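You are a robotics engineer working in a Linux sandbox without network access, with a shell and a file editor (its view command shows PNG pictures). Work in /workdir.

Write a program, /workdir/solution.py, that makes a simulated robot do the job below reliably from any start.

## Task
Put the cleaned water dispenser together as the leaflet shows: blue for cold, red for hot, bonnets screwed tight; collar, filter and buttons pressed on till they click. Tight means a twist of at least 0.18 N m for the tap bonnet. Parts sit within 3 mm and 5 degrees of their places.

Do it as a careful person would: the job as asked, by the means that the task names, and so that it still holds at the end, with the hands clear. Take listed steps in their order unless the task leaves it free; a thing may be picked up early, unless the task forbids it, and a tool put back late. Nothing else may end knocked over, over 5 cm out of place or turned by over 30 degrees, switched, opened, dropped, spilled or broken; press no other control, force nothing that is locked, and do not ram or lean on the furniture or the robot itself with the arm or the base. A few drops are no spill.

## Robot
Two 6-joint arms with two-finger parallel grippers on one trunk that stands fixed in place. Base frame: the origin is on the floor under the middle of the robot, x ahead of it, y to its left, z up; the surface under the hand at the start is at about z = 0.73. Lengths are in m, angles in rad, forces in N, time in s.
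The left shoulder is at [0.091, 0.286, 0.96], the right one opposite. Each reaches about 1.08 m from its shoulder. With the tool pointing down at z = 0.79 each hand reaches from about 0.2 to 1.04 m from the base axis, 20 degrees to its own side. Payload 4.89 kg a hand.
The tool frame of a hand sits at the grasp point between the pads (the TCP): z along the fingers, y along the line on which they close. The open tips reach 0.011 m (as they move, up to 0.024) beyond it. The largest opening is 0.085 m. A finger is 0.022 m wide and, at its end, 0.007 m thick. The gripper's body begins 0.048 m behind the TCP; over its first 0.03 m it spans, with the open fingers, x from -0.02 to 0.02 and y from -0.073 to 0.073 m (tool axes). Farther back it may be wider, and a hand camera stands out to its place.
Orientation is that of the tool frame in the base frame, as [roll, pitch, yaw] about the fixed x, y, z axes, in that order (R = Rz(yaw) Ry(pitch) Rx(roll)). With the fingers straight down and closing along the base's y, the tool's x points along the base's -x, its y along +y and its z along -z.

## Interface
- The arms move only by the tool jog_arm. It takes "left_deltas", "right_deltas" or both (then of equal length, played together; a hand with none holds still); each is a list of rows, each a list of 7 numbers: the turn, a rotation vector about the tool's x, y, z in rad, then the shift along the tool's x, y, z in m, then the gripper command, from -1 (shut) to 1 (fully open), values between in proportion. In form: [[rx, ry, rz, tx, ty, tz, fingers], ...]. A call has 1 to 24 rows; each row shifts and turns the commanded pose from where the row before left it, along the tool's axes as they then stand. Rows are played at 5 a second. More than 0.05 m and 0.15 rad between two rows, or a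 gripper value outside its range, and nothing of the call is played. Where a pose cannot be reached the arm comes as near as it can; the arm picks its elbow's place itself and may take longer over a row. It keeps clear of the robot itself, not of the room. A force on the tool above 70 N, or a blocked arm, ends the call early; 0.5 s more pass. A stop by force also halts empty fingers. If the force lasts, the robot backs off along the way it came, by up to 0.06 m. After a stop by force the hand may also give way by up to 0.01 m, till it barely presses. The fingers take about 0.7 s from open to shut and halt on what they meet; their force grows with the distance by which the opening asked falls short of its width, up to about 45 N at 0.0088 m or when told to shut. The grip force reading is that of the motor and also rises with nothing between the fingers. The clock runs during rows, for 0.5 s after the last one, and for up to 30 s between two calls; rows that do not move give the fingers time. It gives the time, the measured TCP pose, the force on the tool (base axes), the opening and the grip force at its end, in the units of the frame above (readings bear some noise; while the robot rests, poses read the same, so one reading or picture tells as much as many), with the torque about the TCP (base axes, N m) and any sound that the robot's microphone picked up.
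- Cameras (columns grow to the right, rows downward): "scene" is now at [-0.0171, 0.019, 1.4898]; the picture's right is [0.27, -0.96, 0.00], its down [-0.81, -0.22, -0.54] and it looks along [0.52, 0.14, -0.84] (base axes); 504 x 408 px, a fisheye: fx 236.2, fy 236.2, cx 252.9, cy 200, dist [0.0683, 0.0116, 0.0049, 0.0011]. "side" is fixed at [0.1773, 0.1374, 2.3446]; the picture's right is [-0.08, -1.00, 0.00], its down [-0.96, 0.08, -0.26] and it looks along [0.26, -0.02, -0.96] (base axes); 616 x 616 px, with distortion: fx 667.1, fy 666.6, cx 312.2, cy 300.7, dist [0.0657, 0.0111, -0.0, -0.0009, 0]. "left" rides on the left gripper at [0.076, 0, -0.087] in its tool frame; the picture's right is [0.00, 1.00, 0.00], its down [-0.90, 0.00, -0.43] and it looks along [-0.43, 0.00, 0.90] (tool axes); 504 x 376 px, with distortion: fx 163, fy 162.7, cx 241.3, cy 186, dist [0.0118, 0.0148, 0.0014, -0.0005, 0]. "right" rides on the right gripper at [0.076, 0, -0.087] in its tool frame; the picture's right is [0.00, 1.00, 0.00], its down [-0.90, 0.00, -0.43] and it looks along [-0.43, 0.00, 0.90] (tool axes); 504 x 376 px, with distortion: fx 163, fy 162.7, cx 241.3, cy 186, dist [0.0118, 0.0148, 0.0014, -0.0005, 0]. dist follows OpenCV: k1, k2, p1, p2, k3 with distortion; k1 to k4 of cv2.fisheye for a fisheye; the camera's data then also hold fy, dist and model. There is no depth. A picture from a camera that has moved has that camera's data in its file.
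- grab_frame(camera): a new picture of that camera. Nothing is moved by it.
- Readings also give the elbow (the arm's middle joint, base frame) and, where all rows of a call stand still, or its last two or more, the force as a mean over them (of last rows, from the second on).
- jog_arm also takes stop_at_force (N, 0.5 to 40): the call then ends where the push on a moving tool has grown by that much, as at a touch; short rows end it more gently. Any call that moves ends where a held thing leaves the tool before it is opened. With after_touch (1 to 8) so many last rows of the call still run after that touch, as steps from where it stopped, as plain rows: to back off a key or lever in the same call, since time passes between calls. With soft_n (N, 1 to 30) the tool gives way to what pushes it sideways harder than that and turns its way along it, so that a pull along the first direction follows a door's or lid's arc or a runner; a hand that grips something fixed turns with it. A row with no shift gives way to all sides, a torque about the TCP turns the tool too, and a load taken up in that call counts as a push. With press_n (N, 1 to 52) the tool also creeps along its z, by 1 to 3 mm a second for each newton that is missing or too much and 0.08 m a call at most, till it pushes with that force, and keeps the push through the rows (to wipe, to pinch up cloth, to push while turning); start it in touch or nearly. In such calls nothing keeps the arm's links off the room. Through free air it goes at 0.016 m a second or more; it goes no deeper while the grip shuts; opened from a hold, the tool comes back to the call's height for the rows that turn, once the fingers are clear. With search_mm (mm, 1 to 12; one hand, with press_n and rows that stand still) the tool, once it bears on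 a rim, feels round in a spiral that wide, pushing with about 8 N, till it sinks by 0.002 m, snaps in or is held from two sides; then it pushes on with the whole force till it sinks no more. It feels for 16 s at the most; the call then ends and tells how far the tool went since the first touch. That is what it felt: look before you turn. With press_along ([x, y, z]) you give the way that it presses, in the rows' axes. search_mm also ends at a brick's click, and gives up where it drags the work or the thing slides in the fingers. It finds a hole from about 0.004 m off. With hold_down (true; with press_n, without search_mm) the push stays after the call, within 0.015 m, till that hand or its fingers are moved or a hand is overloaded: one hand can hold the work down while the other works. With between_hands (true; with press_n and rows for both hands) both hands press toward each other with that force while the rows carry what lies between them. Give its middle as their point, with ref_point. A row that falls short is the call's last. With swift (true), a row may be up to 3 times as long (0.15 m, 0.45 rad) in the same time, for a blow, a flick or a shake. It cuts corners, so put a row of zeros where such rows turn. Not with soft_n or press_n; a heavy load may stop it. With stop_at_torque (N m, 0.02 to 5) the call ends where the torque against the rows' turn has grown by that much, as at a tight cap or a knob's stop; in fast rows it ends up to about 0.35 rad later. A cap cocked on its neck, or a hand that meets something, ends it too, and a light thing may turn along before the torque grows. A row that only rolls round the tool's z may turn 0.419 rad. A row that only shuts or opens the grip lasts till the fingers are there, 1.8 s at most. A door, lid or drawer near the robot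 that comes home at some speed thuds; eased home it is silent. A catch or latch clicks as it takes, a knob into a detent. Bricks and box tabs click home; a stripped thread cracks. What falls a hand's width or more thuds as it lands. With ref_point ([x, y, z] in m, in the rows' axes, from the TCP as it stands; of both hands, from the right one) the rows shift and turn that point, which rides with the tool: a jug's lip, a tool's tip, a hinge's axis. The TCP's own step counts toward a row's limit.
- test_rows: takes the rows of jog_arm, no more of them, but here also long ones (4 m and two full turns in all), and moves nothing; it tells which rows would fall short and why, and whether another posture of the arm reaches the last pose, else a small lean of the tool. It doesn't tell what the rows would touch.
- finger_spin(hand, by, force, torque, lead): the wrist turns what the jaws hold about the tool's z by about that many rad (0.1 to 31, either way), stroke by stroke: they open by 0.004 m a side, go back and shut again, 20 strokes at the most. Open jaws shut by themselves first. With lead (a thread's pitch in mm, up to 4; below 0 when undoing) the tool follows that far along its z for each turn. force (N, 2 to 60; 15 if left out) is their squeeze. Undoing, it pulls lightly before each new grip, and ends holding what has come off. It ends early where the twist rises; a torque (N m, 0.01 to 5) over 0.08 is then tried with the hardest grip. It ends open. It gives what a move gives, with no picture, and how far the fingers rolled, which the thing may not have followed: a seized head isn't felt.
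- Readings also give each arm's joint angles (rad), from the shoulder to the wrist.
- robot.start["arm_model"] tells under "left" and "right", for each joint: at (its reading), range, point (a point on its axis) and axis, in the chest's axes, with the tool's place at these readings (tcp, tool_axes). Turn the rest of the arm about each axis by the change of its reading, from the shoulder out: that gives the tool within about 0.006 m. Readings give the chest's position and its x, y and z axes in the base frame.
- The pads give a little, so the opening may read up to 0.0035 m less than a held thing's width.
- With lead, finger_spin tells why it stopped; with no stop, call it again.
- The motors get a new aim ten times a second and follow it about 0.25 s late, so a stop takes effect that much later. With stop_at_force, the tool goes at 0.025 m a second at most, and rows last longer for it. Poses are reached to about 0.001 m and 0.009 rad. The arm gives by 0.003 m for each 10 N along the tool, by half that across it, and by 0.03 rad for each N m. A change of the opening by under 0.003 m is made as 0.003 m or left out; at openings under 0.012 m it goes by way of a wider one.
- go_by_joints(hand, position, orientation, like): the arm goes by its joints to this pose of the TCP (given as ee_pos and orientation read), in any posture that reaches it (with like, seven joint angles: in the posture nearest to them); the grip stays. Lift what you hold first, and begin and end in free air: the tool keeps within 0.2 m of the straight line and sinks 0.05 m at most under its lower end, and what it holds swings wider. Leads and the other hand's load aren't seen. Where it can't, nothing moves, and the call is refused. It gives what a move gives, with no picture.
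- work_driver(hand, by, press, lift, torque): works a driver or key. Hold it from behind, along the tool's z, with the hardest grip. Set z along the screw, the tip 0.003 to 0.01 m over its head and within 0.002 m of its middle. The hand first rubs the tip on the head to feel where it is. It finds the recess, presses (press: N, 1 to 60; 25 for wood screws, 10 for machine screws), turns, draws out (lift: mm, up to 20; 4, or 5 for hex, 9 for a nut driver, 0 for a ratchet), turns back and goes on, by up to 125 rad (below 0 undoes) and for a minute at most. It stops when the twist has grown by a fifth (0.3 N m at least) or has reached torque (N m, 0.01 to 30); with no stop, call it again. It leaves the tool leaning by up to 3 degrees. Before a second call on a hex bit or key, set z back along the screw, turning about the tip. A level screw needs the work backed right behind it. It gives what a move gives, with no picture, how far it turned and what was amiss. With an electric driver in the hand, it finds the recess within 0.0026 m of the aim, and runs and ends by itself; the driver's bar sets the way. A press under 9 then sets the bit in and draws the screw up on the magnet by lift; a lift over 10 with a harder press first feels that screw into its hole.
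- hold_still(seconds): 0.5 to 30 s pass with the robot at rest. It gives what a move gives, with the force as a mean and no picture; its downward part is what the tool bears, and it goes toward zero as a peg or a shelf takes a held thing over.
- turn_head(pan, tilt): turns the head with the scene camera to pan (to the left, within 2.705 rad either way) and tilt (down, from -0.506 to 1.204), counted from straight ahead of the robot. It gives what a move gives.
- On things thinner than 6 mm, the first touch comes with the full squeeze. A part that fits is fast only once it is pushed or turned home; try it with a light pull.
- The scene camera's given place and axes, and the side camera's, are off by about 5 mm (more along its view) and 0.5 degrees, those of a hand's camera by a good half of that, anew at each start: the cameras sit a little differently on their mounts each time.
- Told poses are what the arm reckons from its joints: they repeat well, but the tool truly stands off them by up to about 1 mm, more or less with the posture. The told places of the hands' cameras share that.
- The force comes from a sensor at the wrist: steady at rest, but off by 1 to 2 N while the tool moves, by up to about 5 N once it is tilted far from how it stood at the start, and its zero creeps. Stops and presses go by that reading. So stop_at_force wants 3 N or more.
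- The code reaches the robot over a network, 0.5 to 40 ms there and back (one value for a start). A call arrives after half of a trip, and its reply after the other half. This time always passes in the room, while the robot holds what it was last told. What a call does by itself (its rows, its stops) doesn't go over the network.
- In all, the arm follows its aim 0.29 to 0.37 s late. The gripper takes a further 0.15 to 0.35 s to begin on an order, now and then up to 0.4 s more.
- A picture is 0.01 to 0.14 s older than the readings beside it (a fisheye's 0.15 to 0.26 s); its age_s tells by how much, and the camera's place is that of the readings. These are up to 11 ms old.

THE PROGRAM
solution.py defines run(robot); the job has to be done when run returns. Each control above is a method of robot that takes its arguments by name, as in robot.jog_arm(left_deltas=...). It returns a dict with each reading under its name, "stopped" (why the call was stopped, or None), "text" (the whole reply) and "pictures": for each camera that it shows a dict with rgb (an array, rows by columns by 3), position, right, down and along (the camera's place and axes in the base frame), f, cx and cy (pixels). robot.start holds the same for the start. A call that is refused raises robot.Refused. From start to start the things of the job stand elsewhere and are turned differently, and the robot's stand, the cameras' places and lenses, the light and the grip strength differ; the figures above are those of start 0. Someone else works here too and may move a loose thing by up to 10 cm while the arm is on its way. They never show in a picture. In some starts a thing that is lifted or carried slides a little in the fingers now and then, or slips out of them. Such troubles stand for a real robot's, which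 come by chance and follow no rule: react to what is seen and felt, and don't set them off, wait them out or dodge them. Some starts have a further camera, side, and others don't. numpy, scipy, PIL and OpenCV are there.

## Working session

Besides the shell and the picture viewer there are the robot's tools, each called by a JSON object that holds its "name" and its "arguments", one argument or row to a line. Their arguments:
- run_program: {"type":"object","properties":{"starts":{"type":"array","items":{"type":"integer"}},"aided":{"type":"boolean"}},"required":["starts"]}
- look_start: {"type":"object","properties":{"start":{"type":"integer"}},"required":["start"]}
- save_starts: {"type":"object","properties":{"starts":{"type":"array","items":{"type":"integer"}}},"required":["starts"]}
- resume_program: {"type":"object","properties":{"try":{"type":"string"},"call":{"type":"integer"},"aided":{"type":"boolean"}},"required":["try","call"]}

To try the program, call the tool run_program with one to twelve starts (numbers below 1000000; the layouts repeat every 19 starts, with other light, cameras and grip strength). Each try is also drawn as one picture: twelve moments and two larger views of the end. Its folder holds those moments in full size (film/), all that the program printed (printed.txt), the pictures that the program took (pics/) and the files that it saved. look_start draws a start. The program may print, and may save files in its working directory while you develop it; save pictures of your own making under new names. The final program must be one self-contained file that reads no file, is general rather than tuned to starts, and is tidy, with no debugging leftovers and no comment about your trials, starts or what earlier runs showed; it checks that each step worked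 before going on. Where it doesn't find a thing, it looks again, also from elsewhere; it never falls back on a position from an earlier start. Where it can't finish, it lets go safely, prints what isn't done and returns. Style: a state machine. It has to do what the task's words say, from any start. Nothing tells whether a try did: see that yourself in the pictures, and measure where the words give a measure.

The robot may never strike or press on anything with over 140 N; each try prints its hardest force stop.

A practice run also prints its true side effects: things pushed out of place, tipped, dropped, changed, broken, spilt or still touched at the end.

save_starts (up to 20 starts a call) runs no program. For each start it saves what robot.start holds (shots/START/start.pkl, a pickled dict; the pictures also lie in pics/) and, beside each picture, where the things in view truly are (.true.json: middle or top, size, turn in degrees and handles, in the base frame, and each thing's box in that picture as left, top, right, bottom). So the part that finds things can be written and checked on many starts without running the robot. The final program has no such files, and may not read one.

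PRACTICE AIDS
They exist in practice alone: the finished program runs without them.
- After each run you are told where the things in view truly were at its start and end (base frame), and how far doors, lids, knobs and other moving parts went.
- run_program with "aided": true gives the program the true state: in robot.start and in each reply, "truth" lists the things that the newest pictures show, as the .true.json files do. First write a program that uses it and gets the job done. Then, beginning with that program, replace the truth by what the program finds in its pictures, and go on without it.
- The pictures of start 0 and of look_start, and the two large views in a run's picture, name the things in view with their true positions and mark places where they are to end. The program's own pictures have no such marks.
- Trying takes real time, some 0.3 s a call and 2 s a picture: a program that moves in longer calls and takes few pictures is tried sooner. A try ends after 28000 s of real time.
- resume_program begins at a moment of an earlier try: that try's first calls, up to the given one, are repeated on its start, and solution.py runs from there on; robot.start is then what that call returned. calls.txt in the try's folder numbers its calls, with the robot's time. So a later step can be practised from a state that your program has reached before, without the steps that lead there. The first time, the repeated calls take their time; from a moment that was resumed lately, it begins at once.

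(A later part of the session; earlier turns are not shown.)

```bash
cd /workdir; cat src/c_arm.py src/e_motion.py
```

```text
# ------------------------------------------------------------------------------------------------
# Model of the arms
# ------------------------------------------------------------------------------------------------
# A pose is [x, y, z, yaw, lean]: the jaws always close along a level line, and the tool leans about
# that line. With yaw 0 the camera is on the robot's side; a positive lean turns the camera upward.

FULL_OPENING = 0.085
PAD_HALF_WIDTH = 0.011
CAMERA = (0.076, 0.0, -0.087)


def tool_axes(poses):
    poses = np.asarray(poses)
    cy, sy, cl, sl = np.cos(poses[..., 3]), np.sin(poses[..., 3]), np.cos(poses[..., 4]), np.sin(poses[..., 4])
    return np.stack([np.stack([-cl * cy, -cl * sy, sl], -1), np.stack([-sy, cy, 0 * cy], -1),
                     np.stack([-sl * cy, -sl * sy, -cl], -1)], -1)


def tool_frame(pose):
    return Frame(pose[:3], tool_axes(pose))


def raised(pose, height):
    return np.asarray(pose) + np.multiply.outer(height, (0, 0, 1.0, 0, 0))


def tip_depth(opening):
    """How far the fingertips reach beyond the TCP."""
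    return np.sqrt(.0575 ** 2 - (opening / 2 - .0057) ** 2) - .033


def chain(a, b, count):
    return np.linspace(np.asarray(a, float), np.asarray(b, float), count)


@functools.lru_cache(maxsize=64)
def hand_spheres(opening):
    """Rows of x, y, z, radius, slack in the tool frame. The pads' slack lets them come closer to things."""
    pad, tip = opening / 2, tip_depth(opening)
    joint = np.array([pad + .0075, tip - .0445])
    knuckle = joint + (.018, -.0065)
    swing = 0.57 - np.arcsin((pad - .0057) / .0575)
    crank = np.array([.0306 + .0318 * np.cos(swing), -.0835 + .0318 * np.sin(swing)])
    links = ((chain((pad + .0005, tip), (pad + .007, tip), 2), (-.011, .011), 0.0, .003),
             (chain((pad + .004, tip - .004), (pad + .004, tip - .036), 5), (-.007, 0, .007), .004, .003),
             (chain((pad + .007, tip - .018), knuckle, 5), (-.007, .007), .0055, .001),
             (chain(knuckle, crank, 7)[1:], (-.0075, .0075), .006, 0.0),
             (chain(crank, (.0306, -.0835), 3)[1:], (-.008, .008), .008, 0.0),
             (chain(joint, (.0132, -.0775), 5)[:-1], (-.0135, .0135), .006, 0.0))
    fingers = [(x, side * y, z, radius, slack) for line, across, radius, slack in links
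               for y, z in line for x in across for side in (-1, 1)]
    body = [(0, y, -.068, .021) for y in (-.022, 0, .022)] + [(0, y, -.10, .033) for y in (-.012, .012)]
    body += [(0, 0, -.125, .042), (0, 0, -.16, .046), (0, 0, -.20, .048), (0, 0, -.235, .05), (0, 0, -.265, .05),
             (.082, -.006, -.10, .024), (.082, .006, -.10, .024), (.055, 0, -.115, .017),
             (-.043, -.005, -.098, .02), (-.043, .005, -.098, .02), (-.043, 0, -.112, .022)]
    return np.array(fingers + [(*sphere, 0.0) for sphere in body])


def part_spheres(kind, frame):
    """Spheres round a part whose foot has this frame."""
    spheres = []
    for solid in kind.solids:
        radius = min(solid.radius + solid.dx, max((solid.z1 - solid.z0) / 2, .005))
        rims = solid.corners[32::2] if solid.radius + solid.dy > 2 * radius else np.zeros((1, 3))
        rims = rims - np.sign(rims) * radius * 0.7
        for z in np.arange(solid.z0, solid.z1, 1.5 * radius) + min(radius, (solid.z1 - solid.z0) / 2):
            for share in (1.0, 0.4) if solid.dy else (1.0,):
                spheres += [(*frame.outer((x, y * share, min(z, solid.z1))), radius * 1.2, 0.0) for x, y, _ in rims]
    return np.array(spheres)


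class ArmModel:
    """Inverse kinematics and the room that the links take, for the posture with the elbow up."""

    def __init__(self, model, chest):
        points, tcp = np.array(model["point"]), np.array(model["tcp"])
        self.base = np.array(chest) + points[0]
        self.inward = -np.sign(self.base[1])
        across = np.array(model["axis"][1])
        along = [p - across * (p @ across) for p in points - points[0]]
        self.upper, self.fore = length(along[3]), length(along[4] - along[3])
        self.offset = (points[5] - points[0]) @ across
        self.link = abs((points[6] - points[5]) @ model["axis"][5])
        self.tool = abs((tcp - points[5]) @ model["axis"][6])

    def solve(self, poses):
        """Joint angles and places for each pose, and its `ease`: the least room to a limit, in rad."""
        axes = tool_axes(poses)
        wrist = poses[:, :3] - self.tool * axes[:, :, 2]
        to = wrist - self.base
        radial = np.sqrt(np.maximum(to[:, 0] ** 2 + to[:, 1] ** 2 - self.offset ** 2, 1e-6))
        heading = np.arctan2(to[:, 1], to[:, 0]) - np.arctan2(self.offset, radial)
        ahead = np.stack([np.cos(heading), np.sin(heading), 0 * heading], -1)
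        across = np.cross(UP, ahead)
        link = np.cross(axes[:, :, 2], across)
        square = length(link)
        link /= np.maximum(square, 1e-6)[:, None]
        link_ahead = np.sum(link * ahead, -1)
        r, h = radial - self.link * link_ahead, to[:, 2] - self.link * link[:, 2]
        cosine = (r * r + h * h - self.upper ** 2 - self.fore ** 2) / (2 * self.upper * self.fore)
        bend = np.arccos(np.clip(cosine, -1, 1))
        rise = np.arctan2(r, h) - np.arctan2(self.fore * np.sin(bend), self.upper + self.fore * np.cos(bend))
        nod = rise + bend - np.arctan2(-link[:, 2], link_ahead)
        roll = np.arctan2(np.sum(link * axes[:, :, 1], -1), -np.sum(link * axes[:, :, 0], -1))
        ease = np.min([bend - 0.2, 2.6 - bend, 3.0 - np.abs(roll), square - 0.3, nod - 0.1, 3.3 - nod,
                       1.3 - np.abs(heading), 4 * (radial - 0.2)], axis=0)
        elbow = self.base + self.upper * (np.sin(rise)[:, None] * ahead + np.cos(rise)[:, None] * UP)
        return dict(ease=ease, bend=bend, yaw=heading - roll, elbow=elbow, wrist=wrist, link=link,
                    inward=self.inward * across)

    def unwound(self, poses):
        """The same poses, with the yaw that lies within the range of the last joint."""
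        poses = np.array(poses, float)
        flat = poses.reshape(-1, 5)
        yaw = self.solve(flat)["yaw"]
        flat[:, 3] = yaw + wrap(flat[:, 3] - yaw)
        return poses

    def link_spheres(self, joints):
        """Centres (poses, spheres, 3) and radii of spheres round the links."""
        inward, elbow, wrist, link = (joints[name] for name in ("inward", "elbow", "wrist", "link"))
        knee = wrist - self.link * link
        pieces = ((self.base + .138 * inward, elbow + .138 * inward, 9, .056),
                  (elbow + .15 * inward, elbow, 4, .066),
                  (elbow, knee - .127 * inward, 11, .047),
                  (knee - .145 * inward, knee, 5, .05),
                  (knee - .015 * link, wrist + .015 * link, 4, .05))
        return (np.concatenate([chain(a, b, count) for a, b, count, _ in pieces]).swapaxes(0, 1),
                np.concatenate([np.full(count, radius) for _, _, count, radius in pieces]))


# ------------------------------------------------------------------------------------------------
# Moving the hands
# ------------------------------------------------------------------------------------------------

class Link:
    """Calls the robot, and keeps its latest readings and the sounds that it has heard."""

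    def __init__(self, robot):
        self.robot, self.reply, self.sounds = robot, robot.start, []

    def call(self, control, **arguments):
        try:
            self.reply = getattr(self.robot, control)(**arguments)
        except self.robot.Refused as refusal:
            raise Trouble(f"{control} was refused: {refusal}")
        self.sounds += [line for line in self.reply["text"].splitlines() if line.startswith("heard")]
        return self.reply


class Hand:
    """One arm with its gripper. Every move starts from the measured pose."""

    def __init__(self, link, side):
        self.link, self.side = link, side
        self.model = ArmModel(link.robot.start["arm_model"][side], link.robot.start["chest position"])
        self.fingers = 2 * min(self.width / FULL_OPENING, 1.0) - 1

    def reading(self, name):
        return np.array(self.link.reply[f"{self.side}_{name}"], float)

    @property
    def width(self):
        return float(self.reading("gripper_width"))

    @property
    def frame(self):
        return Frame(self.reading("ee_pos"), Rotation.from_euler("xyz", self.reading("orientation")).as_matrix())

    @property
    def pose(self):
        frame = self.frame
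        return self.model.unwound([*frame.origin, frame.yaw, np.arctan2(frame.axes[2, 0], -frame.axes[2, 2])])

    def picture(self):
        return self.link.robot.grab_frame(camera=self.side)["pictures"][self.side]

    def rows(self, frames):
        steps = (a.inverse() @ b for a, b in zip([self.frame] + frames, frames))
        return [[*Rotation.from_matrix(step.axes).as_rotvec().tolist(), *step.origin.tolist(), float(self.fingers)]
                for step in steps]

    def play(self, rows, **options):
        """Plays the rows; returns why they were stopped, or None."""
        for first in range(0, len(rows), 24):
            stopped = self.link.call("jog_arm", **{f"{self.side}_deltas": rows[first:first + 24]}, **options)["stopped"]
            if stopped and "left the tool" in stopped:
                raise Slip("it slipped out of the fingers")
            if stopped:
                return stopped
        return None

    def still(self, count):
        return [[0.0] * 6 + [float(self.fingers)]] * count

    def trace(self, waypoints, stride):
        """Tool frames along straight lines through the waypoints, `stride` apart at most."""
        frames, last = [], self.pose
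        for pose in waypoints:
            count = max(span(last, pose) / stride, np.abs(pose[3:] - last[3:]).sum() / 0.13)
            frames += [tool_frame(p) for p in chain(last, pose, int(count) + 2)[1:]]
            last = pose
        return frames

    def can_follow(self, waypoints):
        frames = self.trace(waypoints, 0.04)
        picked = [frames[k] for k in np.unique(np.linspace(0, len(frames) - 1, 24).round().astype(int))]
        try:
            return "short" not in self.link.robot.test_rows(**{f"{self.side}_deltas": self.rows(picked)})["text"]
        except self.link.robot.Refused:
            return False

    def move(self, waypoints, stride=0.025):
        """Goes through free air, and comes to rest."""
        stopped = self.play(self.rows(self.trace(waypoints, stride)) + self.still(2))
        if stopped or span(self.pose, waypoints[-1]) > 0.012:
            raise Trouble(f"the {self.side} hand did not get there: {stopped or 'out of reach'}")

    def shift(self, offset, stride=0.01):
        frame, count = self.frame, int(length(offset) / stride) + 1
        return self.rows([Frame(frame.origin + np.multiply(offset, k / count), frame.axes) for k in range(1, count + 1)])

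    def rise(self, height):
        stopped = self.play(self.shift(height * UP) + self.still(2))
        if stopped:
            raise Trouble(f"the {self.side} hand could not rise: {stopped}")

    def settle(self, pose, tolerance=0.0003):
        """Comes to the pose finely. The joints have play, so each try ends on the same way down."""
        radial = (pose[:3] - self.model.base) * (1, 1, 0)
        aside = np.r_[np.cross(UP, radial) * 0.002 / length(radial), 0, 0]
        for _ in range(5):
            self.move([raised(pose, 0.007) + aside, raised(pose, 0.004), raised(pose, 0.0015), pose], 0.006)
            if length(self.pose[:2] - pose[:2]) < tolerance:
                break

    def feel(self, offset, force=4.0, stride=0.003):
        """Moves by the offset unless it meets something on the way; tells whether it did."""
        stopped = self.play(self.shift(offset, stride), stop_at_force=force)
        if stopped and "as was asked" not in stopped:
            raise Trouble(f"the {self.side} hand was stopped: {stopped}")
        return bool(stopped)

    def press(self, force, rows=None, **options):
        """Pushes straight down with this force."""
        return self.play(rows or self.still(5), press_n=force, press_along=(-self.frame.axes[2]).tolist(), **options)

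    def open(self, width):
        self.fingers = 2 * width / FULL_OPENING - 1
        self.play(self.still(2))

    def shut(self):
        self.open(0.0)
```

```bash
cd /workdir; cat src/d_plan.py
```

```text
# ------------------------------------------------------------------------------------------------
# Planning
# ------------------------------------------------------------------------------------------------

# How the hand holds a part: the width between the pads and, in the part's frame, the hand's lean and yaw
# and the place of the fingertips.
Grasp = namedtuple("Grasp", "width lean yaw tip")
# One carry: the hand takes the part at `pick` and sets it down at `place`, on the seat or on `spot`.
Carry = namedtuple("Carry", "cost side grasp pick place spot", defaults=[None])

LEAST_GAP = 0.003
YAWS = np.arange(36) * PI / 18
LEANS = np.radians([0, -10, 10, -20, 20, -30, 30, -40, 40])
STEEP_LEANS = np.radians([45, 50, 55, 60, 65, -35, -40, -45])
TRUNK = Solid(0, .82, 0, .17, .58, x=.02)


def taking_width(grasp):
    return min(grasp.width + 0.02, FULL_OPENING)


def leaving_width(grasp):
    return max(grasp.width + 0.008, 0.014)


def upright_grasp(width, tips, lean, yaw=0.0, x=0.0, y=0.0):
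    """The grasp of a standing part at x, y, with the lowest edge of the fingertips at the height `tips`."""
    past = 0.014 * lean * np.cos(lean)
    return Grasp(width, lean, yaw, (x - past * np.cos(yaw), y - past * np.sin(yaw), tips + PAD_HALF_WIDTH * abs(np.sin(lean))))


def holding_poses(foot, yaws, grasp, tilt=0.0):
    """Poses in which the pads hold a part whose foot is at `foot`, one for each of the part's yaws."""
    yaws = np.asarray(yaws, float)
    poses = np.stack(np.broadcast_arrays(0.0, 0.0, 0.0, yaws + grasp.yaw, grasp.lean + tilt * np.cos(grasp.yaw)), -1)
    x, y, z = turn((0, tilt, 0)) @ grasp.tip
    aside = (x + 1j * y) * np.exp(1j * yaws)
    tips = foot + np.stack([aside.real, aside.imag, z + 0 * yaws], -1)
    poses[..., :3] = tips - tool_axes(poses)[..., 2] * tip_depth(grasp.width)
    return poses


def pressing_pose(top, yaw, lean):
    """The pose in which the lowest edge of the shut fingertips rests on this point."""
    pose = np.array([0, 0, 0, yaw, lean])
    edge = -PAD_HALF_WIDTH * np.sign(lean) if abs(lean) > 0.05 else 0.0
    pose[:3] = top - tool_axes(pose) @ (edge, 0, tip_depth(0.0))
    return pose


def part_yaws(kind, frame):
    """The yaws that a part in this frame may as well be said to have."""
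    return frame.yaw + (YAWS[:1] if np.sin(frame.tilt) > 0.1 else YAWS[::18] if kind.oblong else YAWS)


def moving_grasps(kind):
    """Grasps from above, by the part's middle."""
    yaws = (PI / 2,) if kind is PAN else YAWS[:18:3] if kind is GRILLE else (0.0,)
    return [upright_grasp(kind.width, kind.tips, lean, yaw) for lean in LEANS for yaw in yaws]


def fitting_grasps(kind):
    """Pan and grille go under the taps, so they are held near one end: the pan by its front wall."""
    if not kind.oblong:
        return moving_grasps(kind)
    width, tips, x, ys = (.0025, .013, .0277, (.035, .045)) if kind is PAN else (.05, .002, 0.0, (.045, .055))
    return [upright_grasp(width, tips, lean, end * np.sign(lean) * PI / 2, x, end * y)
            for lean in STEEP_LEANS for end in (-1, 1) for y in ys]


@functools.lru_cache(maxsize=None)
def turning_grasps(kind, tilt, final):
    """Grasps by which a round part that rests at one tilt can be set down at another (both in degrees)."""
    tips = np.mgrid[-.016:.0161:.001, 0:1, -.016:.075:.001].reshape(3, -1).T
    finger = np.mgrid[-PAD_HALF_WIDTH:PAD_HALF_WIDTH:5j, 0:1, 0:.06:11j].reshape(3, -1).T
    rests = [kind.resting(0, 0, 0, 0, np.radians(angle)) for angle in (tilt, final)]
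    grasps = []
    for slant in np.radians(np.arange(-60 - final, 61 - tilt, 5 if tilt > final + 60 else 15)):
        axes = turn((0, slant, 0))
        points = tips[:, None] + finger @ axes.T
        room = np.min([rest.outer(points)[..., 2].min(1) for rest in rests], axis=0)
        for solid in (solid for solid in kind.solids if solid.radius < 0.02):
            core = (np.outer(np.arange(solid.z0 + .001, solid.z1 - .001, .0005), UP) - tips[:, None]) @ axes
            held = 0.0005 * np.sum((np.abs(core[..., 0]) < .01) & (np.abs(core[..., 2] - .016) < .015), 1)
            able = (room > 0.0015) & (held > 0.003)
            for wider in (other for other in kind.solids if other.radius > solid.radius):
                able &= wider.distance(points.reshape(-1, 3)).reshape(len(tips), -1).min(1) > 0.002
            if able.any():
                best = np.argmax(able * (np.minimum(held, .014) + np.minimum(room, .004) - 0.05 * np.abs(core[..., 0].mean(1))))
                grasps += [Grasp(2 * solid.radius, slant * np.cos(yaw), yaw, tuple(tips[best])) for yaw in (0.0, PI)]
    return grasps


def span(a, b):
    """A measure of the way between poses: about how far the parts of the hand travel."""
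    step = np.asarray(b) - a
    return length(step[..., :3]) + 0.1 * np.abs(step[..., 3]) + 0.25 * np.abs(step[..., 4])


def fine_line(a, b, spacing=0.008):
    return chain(a, b, int(span(a, b) / spacing) + 2)


class Planner:
    """Chooses grasps and ways for one arm at a time, the other standing where `resting` says."""

    def __init__(self, world, arms, resting):
        self.world, self.arms, self.resting = world, arms, dict(resting)
        self.random = np.random.default_rng(0)

    def spheres(self, side, poses, hand):
        arm = self.arms[side]
        joints = arm.solve(poses)
        links, link_radii = arm.link_spheres(joints)
        centres = np.einsum("nij,mj->nmi", tool_axes(poses), hand[:, :3]) + poses[:, None, :3]
        return joints, np.concatenate([links, centres], 1), np.r_[link_radii, hand[:, 3]]

    def examine(self, side, poses, opening, load=None, without=None):
        """For each pose the least free space round the arm (negative if out of reach), and a cost."""
        poses = np.reshape(poses, (-1, 5))
        free, cost = np.full(len(poses), -1.0), np.full(len(poses), np.inf)
        hand = hand_spheres(round(opening, 3))
        hand = hand if load is None else np.vstack([load, hand])
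        able = np.flatnonzero(self.arms[side].solve(poses)["ease"] > 0)
        for batch in np.array_split(able, len(able) // 400 + 1) if len(able) else ():
            joints, centres, radii = self.spheres(side, poses[batch], hand)
            slack = np.r_[np.zeros(len(radii) - len(hand)), hand[:, 4]]
            gaps = self.world.gaps(centres.reshape(-1, 3), np.tile(radii, len(batch)), without)
            gaps = gaps.reshape(len(batch), -1) + slack
            gaps[:, :-len(hand)] -= 0.005
            free[batch] = np.minimum(gaps.min(1), self.robot_gap(side, centres, radii, len(hand)))
            weights = np.where(slack > 0.002, 0.02, radii / 0.02)
            cost[batch] = np.exp(-np.maximum(gaps, 0) / 0.006) @ weights + 1.5 * np.exp(-joints["ease"] / 0.15)
        return free, np.where(free >= LEAST_GAP, cost, np.inf)

    def robot_gap(self, side, centres, radii, hand_size):
        """Free space between an arm and the trunk, its own upper arm and the other arm."""
        def between(points, sizes, others, other_sizes):
            return (length(points[:, :, None] - others[:, None]) - sizes[:, None] - other_sizes).min((1, 2))

        other = "left" if side == "right" else "right"
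        bulky = np.vstack([hand_spheres(FULL_OPENING)[-11:], (0, 0, -.035, .075, 0)])
        _, parked, parked_radii = self.spheres(other, self.resting[other][None], bulky)
        big = np.flatnonzero(radii > 0.02)
        tool = big[big >= len(radii) - hand_size]
        trunk = TRUNK.distance(centres[:, big].reshape(-1, 3)).reshape(len(centres), -1) - radii[big]
        return np.min([trunk.min(1), between(centres[:, big[::2]], radii[big[::2]], parked, parked_radii) - 0.03,
                       between(centres[:, tool], radii[tool], centres[:, :9:2], radii[:9:2]) - 0.03], axis=0)

    def descent_cost(self, side, poses, height, opening, without=None):
        """The cost of coming straight down by `height` onto each of the poses."""
        _, cost = self.examine(side, poses, opening, without=without)
        for lift in np.linspace(0, height, int(height / 0.015) + 2)[:0:-1]:
            able = np.isfinite(cost)
            cost[able] = np.maximum(cost[able], self.examine(side, raised(poses[able], lift), opening, None, without)[1])
        return cost

    def table_option(self, side, part, frame, grasp):
        """Cost and pose of the best way to hold the part where it stands on the table in this frame."""
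        poses = holding_poses(frame.origin, part_yaws(part.kind, frame), grasp, frame.tilt)
        cost = self.descent_cost(side, poses, 0.06, taking_width(grasp), part)
        cost += 0.1 * (1 - np.cos(poses[:, 3]))
        return cost.min(), self.arms[side].unwound(poses[cost.argmin()])

    def seat_option(self, side, step, part, grasp):
        """Cost and pose of the best way to hold the part on its seat, the camera facing the front panel."""
        frame = self.world.release(step)
        poses = holding_poses(frame.origin, part_yaws(step.kind, frame), grasp)
        cost = self.descent_cost(side, poses, standoff(step), leaving_width(grasp), part)
        if step.kind is BONNET:
            cost += 3.0 / np.maximum(self.stroke_room(side, poses, part), 1e-9) * (cost.min() < np.inf)
        cost += 0.0 if step.kind.oblong else 0.4 * (1 + np.cos(poses[:, 3] - self.world.dispenser.yaw))
        return cost.min(), self.arms[side].unwound(poses[cost.argmin()])

    def stroke_room(self, side, poses, without=None):
        """From each of a full circle of poses round a bonnet, by how many of them the hand can turn clockwise."""
        able = self.examine(side, poses, leaving_width(BONNET), without=without)[0] >= LEAST_GAP
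        able &= self.arms[side].solve(poses)["ease"] > 0.02
        return np.cumprod([np.roll(able, k) for k in range(13)], axis=0)[1:].sum(0)

    def carries(self, step, parts):
        """Ways to fit one of the parts, best first: directly, or by first setting it down elsewhere."""
        fits = sorted(((cost + 2.5 * abs(grasp.lean) * (not step.kind.oblong), side, grasp, pose)
                       for side in self.arms for grasp in fitting_grasps(step.kind)
                       for cost, pose in [self.seat_option(side, step, parts[0], grasp)] if cost < 1e3),
                      key=lambda fit: fit[0])
        direct = []
        for cost, side, grasp, place in fits:
            if direct and cost > min(carry.cost for carry, _ in direct) + 0.3:
                break
            for part in (part for part in parts if part.frame.tilt < 0.1):
                more, pick = self.table_option(side, part, part.frame, grasp)
                if more < np.inf:
                    direct.append((Carry(cost + more, side, grasp, pick, place), part))
        direct.sort(key=lambda option: option[0].cost)
        good = [option for option in direct if option[0].cost < fits[0][0] + 3.5]
        yield from good
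        for part in parts:
            yield from ((carry, part) for carry in self.handovers(part, fits[:1] + fits[1:12:5]))
        yield from direct[len(good):]

    def free_spots(self, part):
        """Places on the table with room for the part, the roomiest first."""
        xy = np.mgrid[0.3:0.95:0.05, -0.55:0.56:0.05].reshape(2, -1).T
        points = np.c_[xy, np.full(len(xy), self.world.table + 0.1)]
        room = np.min([self.world.gaps(points + height * UP, np.zeros(len(xy)), part, 0.3)
                       for height in (0.0, 0.1)], axis=0)
        for kind, frame in self.world.bodies(part):
            room = np.minimum(room, length(xy - frame.origin[:2]) - kind.radius + 0.03)
        room = np.minimum(room, self.world.clutter.inland(xy) + 0.02) - part.kind.radius
        fit = (room > 0.02) & (self.world.dispenser.inner(points)[:, :2] ** 2 @ (1, 1) > (0.2 + part.kind.radius) ** 2)
        order = np.argsort(0.1 * length(xy - self.world.dispenser.origin[:2]) - room)
        return xy[order[fit[order]]]

    def takes(self, part, frame, final):
        """Ways to take the part where it rests in this frame, so that it can be set down at the `final` tilt."""
        tilt = round(np.degrees(frame.tilt))
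        return sorted(((cost + 2.5 * abs(pose[4]), side, grasp, pose) for side in self.arms
                       for grasp in (turning_grasps(part.kind, tilt, final) if tilt else moving_grasps(part.kind))
                       for cost, pose in [self.table_option(side, part, frame, grasp)] if cost < np.inf),
                      key=lambda take: take[0])

    def moves(self, part, takes, final, onward=lambda frame: 0.0):
        """Carries that leave the part on a free spot at the `final` tilt, in a frame whose `onward` cost is low."""
        kind, found = part.kind, []
        for spot in self.free_spots(part)[:60] if takes else ():
            frames = [kind.resting(*spot, self.world.table, yaw, np.radians(final))
                      for yaw in (YAWS[::3] if final else YAWS[:18:3] if kind.oblong else YAWS[:1])]
            for later, frame in sorted(zip(map(onward, frames), frames), key=lambda pair: pair[0])[:4]:
                options = (Carry(cost + more + later, side, grasp, pick, place, frame) for cost, side, grasp, pick in takes[:8]
                           for more, place in [self.table_option(side, part, frame, grasp)] if more < np.inf)
                found += itertools.islice(options, 3 * (later < np.inf))
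            if len({id(carry.spot) for carry in found}) >= 12:
                break
        return sorted(found, key=lambda carry: carry.cost)[:4]

    def handovers(self, part, fits):
        """Carries to a spot from which one of the `fits` can take the part, or from which it can be stood up."""
        def standing(frame):
            return min([take[0] for take in self.takes(part, frame, 0)], default=np.inf)

        takes = self.takes(part, part.frame, 0)
        for _, side, grasp, _ in fits:
            yield from self.moves(part, takes, 0, lambda frame: self.table_option(side, part, frame, grasp)[0])
        if part.frame.tilt > 0.1:
            final = min(round(np.degrees(part.frame.tilt)), 80 if part.kind is BAFFLE else 97 if part.kind is VALVE else 90)
            yield from self.moves(part, self.takes(part, part.frame, final), final, standing)

    def viewpoints(self, targets, sides, yaws=YAWS[::3], facing=UP):
        """Sides and poses, best first, from which a camera sees the targets from near by, and from `facing`."""
        targets = targets[::len(targets) // 16 + 1]
        eyes = targets.mean(0) + np.mgrid[-.3:.31:.06, -.3:.31:.06, .14:.45:.06].reshape(3, -1).T
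        rays = targets - eyes[:, None]
        sighted = self.world.in_line_of_sight(np.repeat(eyes, len(targets), 0), np.tile(targets, (len(eyes), 1)))
        worth = sighted.reshape(len(eyes), -1) * np.maximum(-rays @ facing / length(rays), 0) ** 2 / (length(rays) + 0.2)
        options = []
        for yaw, lean in itertools.product(yaws, (-0.4, 0.0, 0.4, 0.8)):
            axes = tool_axes((0, 0, 0, yaw, lean))
            x, y, z = np.moveaxis(rays @ axes, -1, 0)
            gain = np.sum(worth * ((np.abs(x) < 0.45 * z) & (np.abs(y) < 0.8 * z)) * z / length(rays), 1) * (1 - 0.15 * abs(lean))
            poses = np.c_[eyes - axes @ CAMERA, np.tile((yaw, lean), (len(eyes), 1))]
            for side in sides:
                able = np.flatnonzero((gain > 0) & (self.arms[side].solve(poses)["ease"] > 0.1))
                able = able[np.argsort(-gain[able])[:30]]
                able = able[self.examine(side, poses[able], FULL_OPENING)[0] > 0.03]
                options += [(gain[i], side, self.arms[side].unwound(poses[i])) for i in able[:1]]
        return [(side, pose) for _, side, pose in sorted(options, key=lambda option: -option[0])]

    def nudges(self, contact, travel):
        """Side and first pose, best first, for shut fingers to push `contact` toward the dispenser's body."""
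        front, options = self.world.dispenser.axes[:, 0], []
        pads = hand_spheres(0.0)[:, :4]
        for side, arm in self.arms.items():
            poses = np.vstack([holding_poses(contact, YAWS, upright_grasp(0, 0, lean)) for lean in STEEP_LEANS])
            centres = np.einsum("nij,mj->nmi", tool_axes(poses), pads[:, :3]) + poses[:, None, :3] - contact
            lead = np.where(centres[..., 2] - pads[:, 3] < 0.007, pads[:, 3] - centres @ front, -1.0)
            first = centres[np.arange(len(poses)), lead.argmax(1)] * (1, 1, 0)
            poses[:, :3] += np.outer(lead.max(1), front) - first + np.outer(first @ front, front)
            for aside in (0.0, -0.015, 0.015, -0.03, 0.03):
                moved = poses + np.r_[aside * self.world.dispenser.axes[:, 1], 0, 0]
                cost = self.descent_cost(side, moved, 0.02, 0.0) + 60 * abs(aside)
                cost += self.examine(side, moved - np.r_[travel * front, 0, 0], 0.0)[1]
                options += [(cost[i], side, arm.unwound(moved[i])) for i in np.argsort(cost)[:2] if cost[i] < np.inf]
        return [(side, pose) for _, side, pose in sorted(options, key=lambda option: option[0])]

    def route(self, side, start, goal, opening, load=None, without=None):
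        """Waypoints from start to goal that touch nothing: up, across and down if that can be done."""
        start, goal = self.arms[side].unwound([start, goal])
        ends = self.examine(side, [start, goal], opening, load, without)[0] - 0.001
        if ends[1] < 0:
            return None

        def clear(a, b, margin):
            line = fine_line(a, b)
            needed = np.minimum(margin, np.minimum(ends[0] + 0.2 * span(start, line), ends[1] + 0.2 * span(goal, line)))
            return all(np.all(self.examine(side, line[part], opening, load, without)[0] >= needed[part])
                       for part in (slice(2, None, 6), slice(None)))

        if span(start, goal) < 0.05 and clear(start, goal, 0.008):
            return [goal]
        lowest = max(start[2], goal[2], self.world.table + 0.14)
        for margin in (0.025, 0.012):
            for height in lowest + np.arange(0, 0.3, 0.03):
                way = [start, raised(start, height - start[2]), raised(goal, height - goal[2]), goal]
                if all(clear(way[k], way[k + 1], margin) for k in (1, 0, 2)):
                    return way[1:]
        for margin in (0.015, 0.008):
            way = self.explore(start, goal, functools.partial(clear, margin=margin))
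            if way:
                return way[1:]
        return None

    def explore(self, start, goal, clear):
        """Grows a tree of straight moves from each end till they meet, and shortens the way."""
        low = np.minimum(start, goal) - (0.2, 0.2, 0.0, 0.4, 0.0)
        high = np.maximum(start, goal) + (0.2, 0.2, 0.3, 0.4, 0.0)
        trees = [[start]], [[goal]]
        for count in range(500):
            grown, other = trees if count % 2 else trees[::-1]
            aim = self.random.uniform(low, high)
            branch = min(grown, key=lambda way: span(way[-1], aim))
            tip = branch[-1] + (aim - branch[-1]) * min(1.0, self.random.uniform(0.03, 0.15) / span(branch[-1], aim))
            if not clear(branch[-1], tip):
                continue
            grown.append(branch + [tip])
            meeting = min(other, key=lambda way: span(way[-1], tip))
            if clear(tip, meeting[-1]):
                way = grown[-1] + meeting[::-1]
                way, short = (way if grown is trees[0] else way[::-1]), [start]
                while len(way) > 1:
                    way = way[next(k for k in range(len(way) - 1, 0, -1) if k == 1 or clear(way[0], way[k])):]
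                    short.append(way[0])
                return short
        return None
```

```bash
cd /workdir; cat src/f1_view.py src/f2_sight.py
```

```text
# ------------------------------------------------------------------------------------------------
# Pictures
# ------------------------------------------------------------------------------------------------

WOOD = (0.17, 0.26, 4.85)  # about the logarithms of its red over green, its green over blue, and its red


def sample(image, pixels):
    """The image at these pixels (columns, rows), interpolated; zero outside."""
    flat = np.asarray(pixels, np.float32).reshape(-1, 2)
    padded = np.resize(flat, (len(flat) // 1024 + 1, 1024, 2))
    values = cv2.remap(image, padded, None, cv2.INTER_LINEAR).reshape(-1, *image.shape[2:])
    return values[:len(flat)].reshape(pixels.shape[:-1] + image.shape[2:])


def paint_hull(image, pixels):
    hull = cv2.convexHull(np.round(np.clip(pixels, -4000, 4000) * 16).astype(np.int32))
    cv2.fillConvexPoly(image, hull, 1, cv2.LINE_8, 4)


class View:
    """A picture of a hand camera. `mount` corrects the camera's told place: a shift and a turn, in its axes."""

    def __init__(self, picture, tool, opening, mount):
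        axes = np.array([picture["right"], picture["down"], picture["along"]]).T
        self.told = Frame(picture["position"], Rotation.from_matrix(axes).as_matrix())
        self.mount = mount
        self.focal = np.array([picture["f"], picture.get("fy", picture["f"])])
        self.centre = np.array([picture["cx"], picture["cy"]])
        self.distortion = np.r_[picture.get("dist", []), np.zeros(5)][:5]
        self.rgb = picture["rgb"].astype(np.float32)
        self.clear = self.unhidden(tool, opening)

    @property
    def camera(self):
        return self.told @ Frame(self.mount[:3], turn(self.mount[3:]))

    def project(self, points):
        """Pixels of the points; those that the lens cannot see come out far off the picture."""
        local = self.camera.inner(points)
        depth = np.maximum(local[..., 2], np.hypot(local[..., 0], local[..., 1]) / 2.5 + 1e-9)
        x, y = local[..., 0] / depth, local[..., 1] / depth
        k1, k2, p1, p2, k3 = self.distortion
        r = x * x + y * y
        gain = 1 + r * (k1 + r * (k2 + r * k3))
        bent = np.stack([x * gain + 2 * p1 * x * y + p2 * (r + 2 * x * x),
                         y * gain + 2 * p2 * x * y + p1 * (r + 2 * y * y)], -1)
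        return bent * self.focal + self.centre

    def on_level(self, pixels, z):
        """The points at height z that show at these pixels."""
        plain = cv2.undistortPoints(((pixels - self.centre) / self.focal)[:, None], np.eye(3), self.distortion)
        rays = np.c_[plain[:, 0], np.ones(len(pixels))] @ self.camera.axes.T
        return self.camera.origin + rays * (z - self.camera.origin[2]) / np.minimum(rays[:, 2:], -0.01)

    def shows(self, layer, points):
        return sample(self.layers[layer] * self.clear, self.project(points))

    def layers(self):
        """Images from 0 to 1: the brightness, and how surely each pixel is wood or has a part's colour."""
        soft = cv2.GaussianBlur(self.rgb, (0, 0), 0.7)
        red, green, blue = np.moveaxis(np.log(soft + 6), -1, 0)
        tones = np.stack([red - green, green - blue, red], -1)
        brown = np.all(np.abs(tones - WOOD) < (0.09, 0.12, 1.0), -1) & (self.clear > 0)
        warm, yellow, light = np.moveaxis(tones - (np.median(tones[brown], 0) if brown.sum() > 2000 else WOOD), -1, 0)

        def ramp(values, start, end):
            return np.clip((values - start) / (end - start), 0, 1).astype(np.float32)

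        cool = -(warm + yellow)
        layers = {"bright": soft[..., 2] / 255, "red": ramp(warm - 0.3 * yellow, 0.1, 0.6),
                  "green": ramp(yellow - warm, 0.15, 0.55) * ramp(yellow, -0.3, -0.15)}
        layers["blue"] = ramp(cool, 0.3, 0.95) * (1 - layers["green"])
        plain = 1 - np.maximum(layers["red"], layers["green"])
        layers["wood"] = plain * ramp(cool, 0.42, 0.1) * ramp(light, -0.95, -0.45)
        layers["grey"] = (1 - layers["wood"]) * plain * ramp(cool, 0.95, 0.7)
        layers["dark"] = layers["grey"] * ramp(light, -0.1, -0.35)
        return layers

    def unhidden(self, tool, opening):
        """1 where the picture shows something other than the hand itself."""
        hidden = np.zeros(self.rgb.shape[:2], np.uint8)
        ball = np.vstack([np.eye(3), -np.eye(3), (np.indices((2, 2, 2)).reshape(3, -1).T * 2 - 1) / np.sqrt(3)])
        for *centre, radius, _ in hand_spheres(round(opening, 3))[:-11]:
            paint_hull(hidden, self.project(tool.outer(centre + ball * (radius + 0.002))))
        hidden = np.maximum.accumulate(hidden, axis=0)
        hidden[:2] = hidden[:, :2] = hidden[:, -2:] = 1
        return (1 - hidden).astype(np.float32)


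# ------------------------------------------------------------------------------------------------
# Fitting shapes to pictures
# ------------------------------------------------------------------------------------------------

def outside(view, frame, solids, pixels):
    """About how many pixels each of these lies outside the outline of the solids; negative within."""
    distance = np.full(len(pixels), 1e3)
    for solid in solids:
        ring = cv2.convexHull(view.project(frame.outer(solid.corners)).astype(np.float32))[:, 0]
        normals = (np.roll(ring, -1, axis=0) - ring)[:, ::-1] * (1, -1)
        normals /= length(normals)[:, None] + 1e-9
        distance = np.minimum(distance, (pixels @ normals.T - np.sum(ring * normals, 1)).max(1))
    return distance


def outline(view, frame, solid, spacing=3.0):
    """Points (in the frame) along the solid's outline in the view, and the outward directions in the picture."""
    pixels = view.project(frame.outer(solid.corners)).astype(np.float32)
    ring = cv2.convexHull(pixels, returnPoints=False).ravel()
    ring = np.r_[ring, ring[0]]
    sides = np.diff(pixels[ring], axis=0)
    run = np.r_[0, np.cumsum(length(sides))]
    at = np.linspace(0, run[-1], int(np.clip(run[-1] / spacing, 12, 160)), endpoint=False)
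    side = np.minimum(np.searchsorted(run, at, side="right"), len(sides)) - 1
    points = np.stack([np.interp(at, run, values) for values in solid.corners[ring].T], -1)
    return points, sides[side, ::-1] * (1, -1) / (length(sides[side])[:, None] + 1e-9)


def find_edges(image, pixels, outward, reach):
    """How far outward from each pixel the image falls most steeply, and whether it clearly does."""
    steps = np.arange(-reach - 1, reach + 1.01, 0.5)
    profile = sample(image, pixels[:, None] + steps[:, None] * outward[:, None])
    fall, steps = profile[:, :-2] - profile[:, 2:], steps[1:-1]
    peak = (fall[:, 1:-1] >= fall[:, :-2]) & (fall[:, 1:-1] >= fall[:, 2:])
    best = (peak * fall[:, 1:-1] * np.exp(-0.5 * (steps[1:-1] / reach) ** 2)).argmax(1) + 1
    before, top, after = (fall[np.arange(len(fall)), best + k] for k in (-1, 0, 1))
    offset = steps[best] + 0.25 * (before - after) / np.minimum(before - 2 * top + after, -1e-6)
    return offset, (top > 0.025) & (top >= np.maximum(before, after))


def fit_outlines(views, marks, place, spread, reaches, visible):
    """Moves a thing till its outlines lie on the edges in the views.

    A mark is a solid, an image layer, and +1 or -1 as the layer is higher or lower inside. `place` gives the thing's
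    frame for a vector of corrections, of which `spread` tells the likely sizes. Returns the frame, the number of
    outline points in sight, and the share of them that lie on an edge.
    """
    x, expected, close = np.zeros(len(spread)), 0, 0
    for reach in reaches:
        frame, seen, expected = place(x), [], 0
        for view in views:
            for solid, layer, sign in marks:
                points, outward = outline(view, frame, solid)
                pixels = view.project(frame.outer(points))
                keep = np.minimum(*(sample(view.clear, pixels + k * outward) for k in (-reach - 1, reach + 1))) > 0.99
                keep[keep] = visible(view, frame, points[keep], solid)
                if keep.any():
                    offset, found = find_edges(view.layers[layer], pixels[keep], sign * outward[keep], reach)
                    edge = pixels[keep] + sign * offset[:, None] * outward[keep]
                    seen.append((view, points[keep][found], edge[found], outward[keep][found]))
                    expected += keep.sum()
        groups = [(view, *(np.vstack(column) for column in zip(*(rest for v, *rest in seen if v is view))))
                  for view in dict.fromkeys(view for view, *_ in seen)]

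        def misses(x):
            frame = place(x)
            return np.concatenate([np.sum((view.project(frame.outer(points)) - edge) * outward, 1)
                                   for view, points, edge, outward in groups] + [np.zeros(0)])

        for _ in range(3):
            miss = misses(x)
            slopes = np.stack([misses(x + step) - miss for step in np.diag(spread) / 100], -1) * 100
            weights = 1 / (1 + (miss / max(0.4, reach / 4)) ** 2)
            x = x - spread * np.linalg.solve((slopes.T * weights) @ slopes + np.eye(len(x)),
                                             (slopes.T * weights) @ miss + x / spread)
        close = np.sum(np.abs(misses(x)) < 1.0)
    return place(x), expected, close / max(expected, 1)


# ------------------------------------------------------------------------------------------------
# Finding the things
# ------------------------------------------------------------------------------------------------

def disc(z, radius, x=0.0, y=0.0):
    return Solid(z, z, radius, x=x, y=y)


DISPENSER_MARKS = [(Solid(BODY.z1, BODY.z1, BODY.radius, BODY.dx, BODY.dy), "bright", 1),
                   (disc(BODY.z1, TANK.radius, TANK.x), "bright", -1), (LEDGE, "bright", 1),
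                   *((disc(TAP_TOP, radius, TAP_X, y), "bright", sign)
                     for y in (COLD_Y, HOT_Y) for radius, sign in ((.0133, 1), (.0096, -1)))]
LEAST_SCORE = 0.2


class Sight:
    """Keeps the world up to date from pictures of the hand cameras."""

    def __init__(self, world):
        self.world = world
        self.mounts = {"left": np.zeros(6), "right": np.zeros(6)}

    def find_dispenser(self, views):
        """Looks for the white top with its dark tank, and then for the side that has the taps."""
        world, cell = self.world, 0.005
        plane = np.moveaxis(np.mgrid[0.1:1.2:cell, -0.8:0.8:cell, 0:1], 0, -1)[:, :, 0] + (world.table + BODY.z1) * UP
        level = (sum(view.shows("bright", plane) for view in views)
                 / np.maximum(sum(sample(view.clear, view.project(plane)) for view in views), 0.1))
        patch = np.moveaxis(np.mgrid[-24:25, -24:25, 0:1], 0, -1).reshape(-1, 3) * cell + 0.2 * UP
        matches = []
        for yaw in np.arange(30) * PI / 60:
            local = patch @ turn_z(yaw)
            top = (BODY.distance(local) < 0) & (TANK.distance(local) > 0)
            fit = cv2.matchTemplate(level, top.reshape(49, 49).astype(np.float32), cv2.TM_CCOEFF)
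            row, column = np.unravel_index(fit.argmax(), fit.shape)
            matches.append((fit.max(), *plane[row + 24, column + 24, :2], yaw))
        _, x, y, yaw = max(matches)
        middles = [(solid.x, solid.y, (solid.z0 + solid.z1) / 2) for solid in FITTINGS]
        world.dispenser = min((Frame.level(x, y, world.table, yaw + quarter * PI / 2) for quarter in range(4)),
                              key=lambda frame: sum(view.shows("wood", frame.outer(middles)).sum() for view in views))

    def in_sight(self, view, frame, points, _):
        return self.world.in_line_of_sight(view.camera.origin, frame.outer(points))

    def calibrate(self, views):
        """Fits the dispenser's place together with the way that the cameras sit on the hands."""
        start = self.world.dispenser

        def place(x):
            self.mounts["left"][:], self.mounts["right"][:] = x[3:9], x[9:]
            return start @ Frame.level(x[0], x[1], 0, x[2])

        spread = np.r_[0.01, 0.01, 0.05, np.tile((0.003, 0.003, 0.004, 0.005, 0.005, 0.005), 2)] / 3
        self.world.dispenser, _, share = fit_outlines(views, DISPENSER_MARKS, place, spread,
                                                      (10, 7, 5, 3, 2, 1.5, 1.5), self.in_sight)
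        return share > 0.5

    def follow_dispenser(self, views, held=None):
        """Corrects the dispenser's place by a little; tells whether it is still there."""
        start = self.world.dispenser

        def in_sight(view, frame, points, solid):
            seen = self.in_sight(view, frame, points, solid)
            return seen if held is None else seen & (outside(view, held.frame, held.kind.solids, view.project(frame.outer(points))) > 4)

        frame, expected, share = fit_outlines(views, DISPENSER_MARKS, lambda x: start @ Frame.level(x[0], x[1], 0, x[2]),
                                              np.array([0.0003, 0.0003, 0.001]), (4, 2, 1.5), in_sight)
        DEBUG("dispenser", start.inner(frame.origin) * 1e3, round(np.degrees(wrap(frame.yaw - start.yaw)), 2), expected, round(share, 2))
        if expected >= 40 and share > 0.4:
            self.world.dispenser = frame
        return expected < 40 or share > 0.25

    def beside_dispenser(self, view):
        """1 where the picture shows neither the hand nor the dispenser."""
        if "beside" not in view.layers:
            hidden = np.zeros(view.clear.shape, np.uint8)
            for solid in (BODY, *FITTINGS):
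                corners = self.world.dispenser.outer(solid.corners)
                paint_hull(hidden, view.project(np.linspace(corners[:32], corners[32:], 4).reshape(-1, 3)))
            view.layers["beside"] = view.clear * (1 - cv2.dilate(hidden, np.ones((3, 3))))
        return view.layers["beside"]

    def contrast(self, views, part):
        """How much more of its colour there is within the part's outline than round it, and the weight of the views."""
        total = weights = 0.0
        for view in views:
            corners = view.project(part.frame.outer(np.vstack([solid.corners for solid in part.kind.solids])))
            pixels = np.linspace(corners.min(0) - 5, corners.max(0) + 5, 36)
            pixels = np.stack(np.meshgrid(*pixels.T), -1).reshape(-1, 2)
            clear = sample(self.beside_dispenser(view), pixels) > 0.99
            if clear.mean() < 0.2:
                continue
            distance = outside(view, part.frame, part.kind.solids, pixels)
            inner, ring = clear & (distance < 0), clear & (distance > 1) & (distance < 4)
            if inner.any() and ring.any():
                colour = sample(view.layers[part.colour], pixels)
                weight = sample(view.layers["wood"], pixels[ring]).mean() ** 4 * (inner.sum() / np.sum(distance < 0)) ** 2
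                weight *= (0.5 / length(view.camera.origin - part.middle)) ** 2
                total, weights = total + weight * (colour[inner].mean() - colour[ring].mean()), weights + weight
        return total / (weights + 0.05), weights

    def fit_part(self, views, part, reaches):
        """The part, shifted and turned on the table till its outline fits the views."""
        def place(x):
            return Frame.level(*(part.middle + (x[0], x[1], 0)), x[2]) @ Frame(part.frame.origin - part.middle, part.frame.axes)

        def in_sight(view, frame, points, solid):
            pixels = view.project(frame.outer(points))
            others = [other for other in part.kind.solids if other is not solid]
            return (outside(view, frame, others, pixels) > 1) & (sample(self.beside_dispenser(view), pixels) > 0.99)

        marks = [(solid, part.colour, 1) for solid in part.kind.solids]
        spread = np.array([0.005, 0.005, 0.3 if part.has_heading else 1e-6])
        frame, _, share = fit_outlines(views, marks, place, spread, reaches, in_sight)
        part = Part(part.kind, part.colour, frame)
        part.score = share * self.contrast(views, part)[0]
        return part

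    def follow(self, view, part):
        """Corrects the part's place; tells whether it is still about there."""
        found = self.fit_part([view], part, (8, 4, 2, 2))
        DEBUG("follow", part.kind.name, (found.middle - part.middle) * 1e3, round(found.score, 2), part=found)
        if found.score > LEAST_SCORE:
            part.frame = found.frame
        return found.score > LEAST_SCORE

    def gone(self, view, part):
        """Whether the view shows bare wood where the part should be."""
        core = part.frame.outer([(0, 0, (solid.z0 + solid.z1) / 2) for solid in part.kind.solids])
        ring = view.project(core)[:, None] + 2.0 * np.array([(0, 0), (1, 0), (-1, 0), (0, 1), (0, -1)])
        near = length(view.camera.origin - part.middle) < 0.4
        return near and sample(view.layers["wood"] * view.clear, ring).min() > 0.9

    def spots(self, view, colour):
        """The pixels of each patch of this colour that has wood round it."""
        beside = self.beside_dispenser(view)
        labels, _ = ndimage.label(view.layers[colour] * beside > 0.4)
        for label, box in enumerate(ndimage.find_objects(labels), 1):
            box = tuple(slice(max(side.start - 4, 0), side.stop + 4) for side in box)
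            if np.sum(labels[box] == label) >= 8:
                spot = ndimage.binary_fill_holes(labels[box] == label)
                ring = np.abs(ndimage.distance_transform_edt(~spot) - 2.75) < 1.25
                if np.sum((view.layers["wood"][box] * beside[box])[ring]) > 0.4 * ring.sum():
                    yield np.argwhere(spot)[::spot.sum() // 400 + 1, ::-1] + (box[1].start, box[0].start)

    def guesses(self, view, kind, colour, pixels):
        """Parts of this kind, upright or fallen over, that might account for a patch of colour."""
        table = self.world.table
        for tilt in np.radians([0, *(tilt for tilt in kind.tilts if tilt != 180)]):
            middle = Part(kind, colour, kind.resting(0, 0, table, 0, tilt)).middle
            points = view.on_level(pixels, middle[2])[:, :2]
            sizes, ways = np.linalg.eigh(np.cov(points.T))
            if 0.6 < 4 * np.sqrt(sizes[1]) / max(2 * kind.radius, kind.height) < 2.2:
                yaw = np.arctan2(ways[1, 1], ways[0, 1]) + PI / 2 * kind.oblong
                spins = np.arange(1 if tilt == 0 else 4 if len(kind.solids) == 1 else 8) * PI / 4
                parts = [Part(kind, colour, kind.resting(*points.mean(0), table, yaw + spin, tilt)) for spin in spins]
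                for part in parts:
                    part.score = self.contrast([view], part)[0]
                yield max(parts, key=lambda part: part.score)

    def find_parts(self, views):
        """Finds all the parts that are not yet fitted."""
        world = self.world
        wanted = [(step.kind, step.colour) for step in STEPS[len(world.fitted):]]
        guesses = [part for view in views for colour in {colour for _, colour in wanted} for pixels in self.spots(view, colour)
                   for kind in {kind for kind, its in wanted if its == colour} for part in self.guesses(view, kind, colour, pixels)]
        tried, found = [], []
        for part in sorted(guesses, key=lambda part: -part.score):
            alike = [other for other in tried + found if (other.kind, other.colour) == (part.kind, part.colour)
                     and length(other.middle - part.middle) < 0.008 and other.frame.axes[:, 2] @ part.frame.axes[:, 2] > 0.8]
            if part.score > 0.3 and not alike:
                best = sorted(views, key=lambda view: -self.contrast([view], part)[1])[:6]
                tried.append(part)
                found.append(self.fit_part(best, part, (4, 3, 2)))
        world.loose = []
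        for part in sorted(found, key=lambda part: -part.score):
            apart = world.from_things(part_spheres(part.kind, part.frame)[:, :3], horizon=0.01).min() > 0.002
            if part.score > LEAST_SCORE and apart and (part.kind, part.colour) in wanted:
                wanted.remove((part.kind, part.colour))
                world.loose.append(part)
        return found

    def find_clutter(self, views):
        """Space through which wood is seen is empty. What remains, and stands on the table, is clutter."""
        world, clutter = self.world, self.world.clutter
        taken = clutter.low.copy()
        for view in views:
            wood = cv2.erode(view.layers["wood"] * view.clear, np.ones((3, 3)))
            taken[taken] = sample(wood, view.project(clutter.cells[taken])) < 0.7
        labels, _ = ndimage.label(ndimage.binary_opening(~taken[..., 0], iterations=2))
        if not labels.any():
            raise Trouble("the table is not in sight")
        bare = np.argwhere(labels == np.bincount(labels[labels > 0]).argmax())[:, ::-1]
        tabletop = np.zeros(labels.shape, np.uint8)
        paint_hull(tabletop, cv2.boxPoints(cv2.minAreaRect(bare.astype(np.float32))))
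        taken[taken] = world.from_things(clutter.cells[taken], horizon=0.02) > 0.012
        feet = taken[..., 0] & ndimage.binary_erosion(tabletop, iterations=2)
        feet[feet] = world.from_things(clutter.cells[..., 2, :][feet], horizon=0.02) > 0.012
        labels, count = ndimage.label(ndimage.binary_opening(feet, np.ones((2, 2))))
        stands = np.zeros(labels.shape, np.uint8)
        for label in range(1, count + 1):
            paint_hull(stands, np.argwhere(labels == label)[:, ::-1])
        clutter.fill(taken & ndimage.binary_dilation(stands, iterations=2)[..., None], tabletop)
        across = clutter.cells[..., 0, 1][tabletop > 0]
        world.sides = (min(across.min(), -0.6), max(across.max(), 0.6))

    def unseen(self, views):
        """Points of the largest patch of the table that the dispenser has hidden from all the views."""
        clutter = self.world.clutter
        hidden = clutter.field[..., 0] < 0
        for view in views:
            points = clutter.cells[..., 0, :][hidden]
            hidden[hidden] = (sample(self.beside_dispenser(view), view.project(points)) < 0.99)
        labels, _ = ndimage.label(hidden)
        return clutter.cells[..., 0, :][hidden & (labels == np.bincount(labels[hidden], minlength=1).argmax())]
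```

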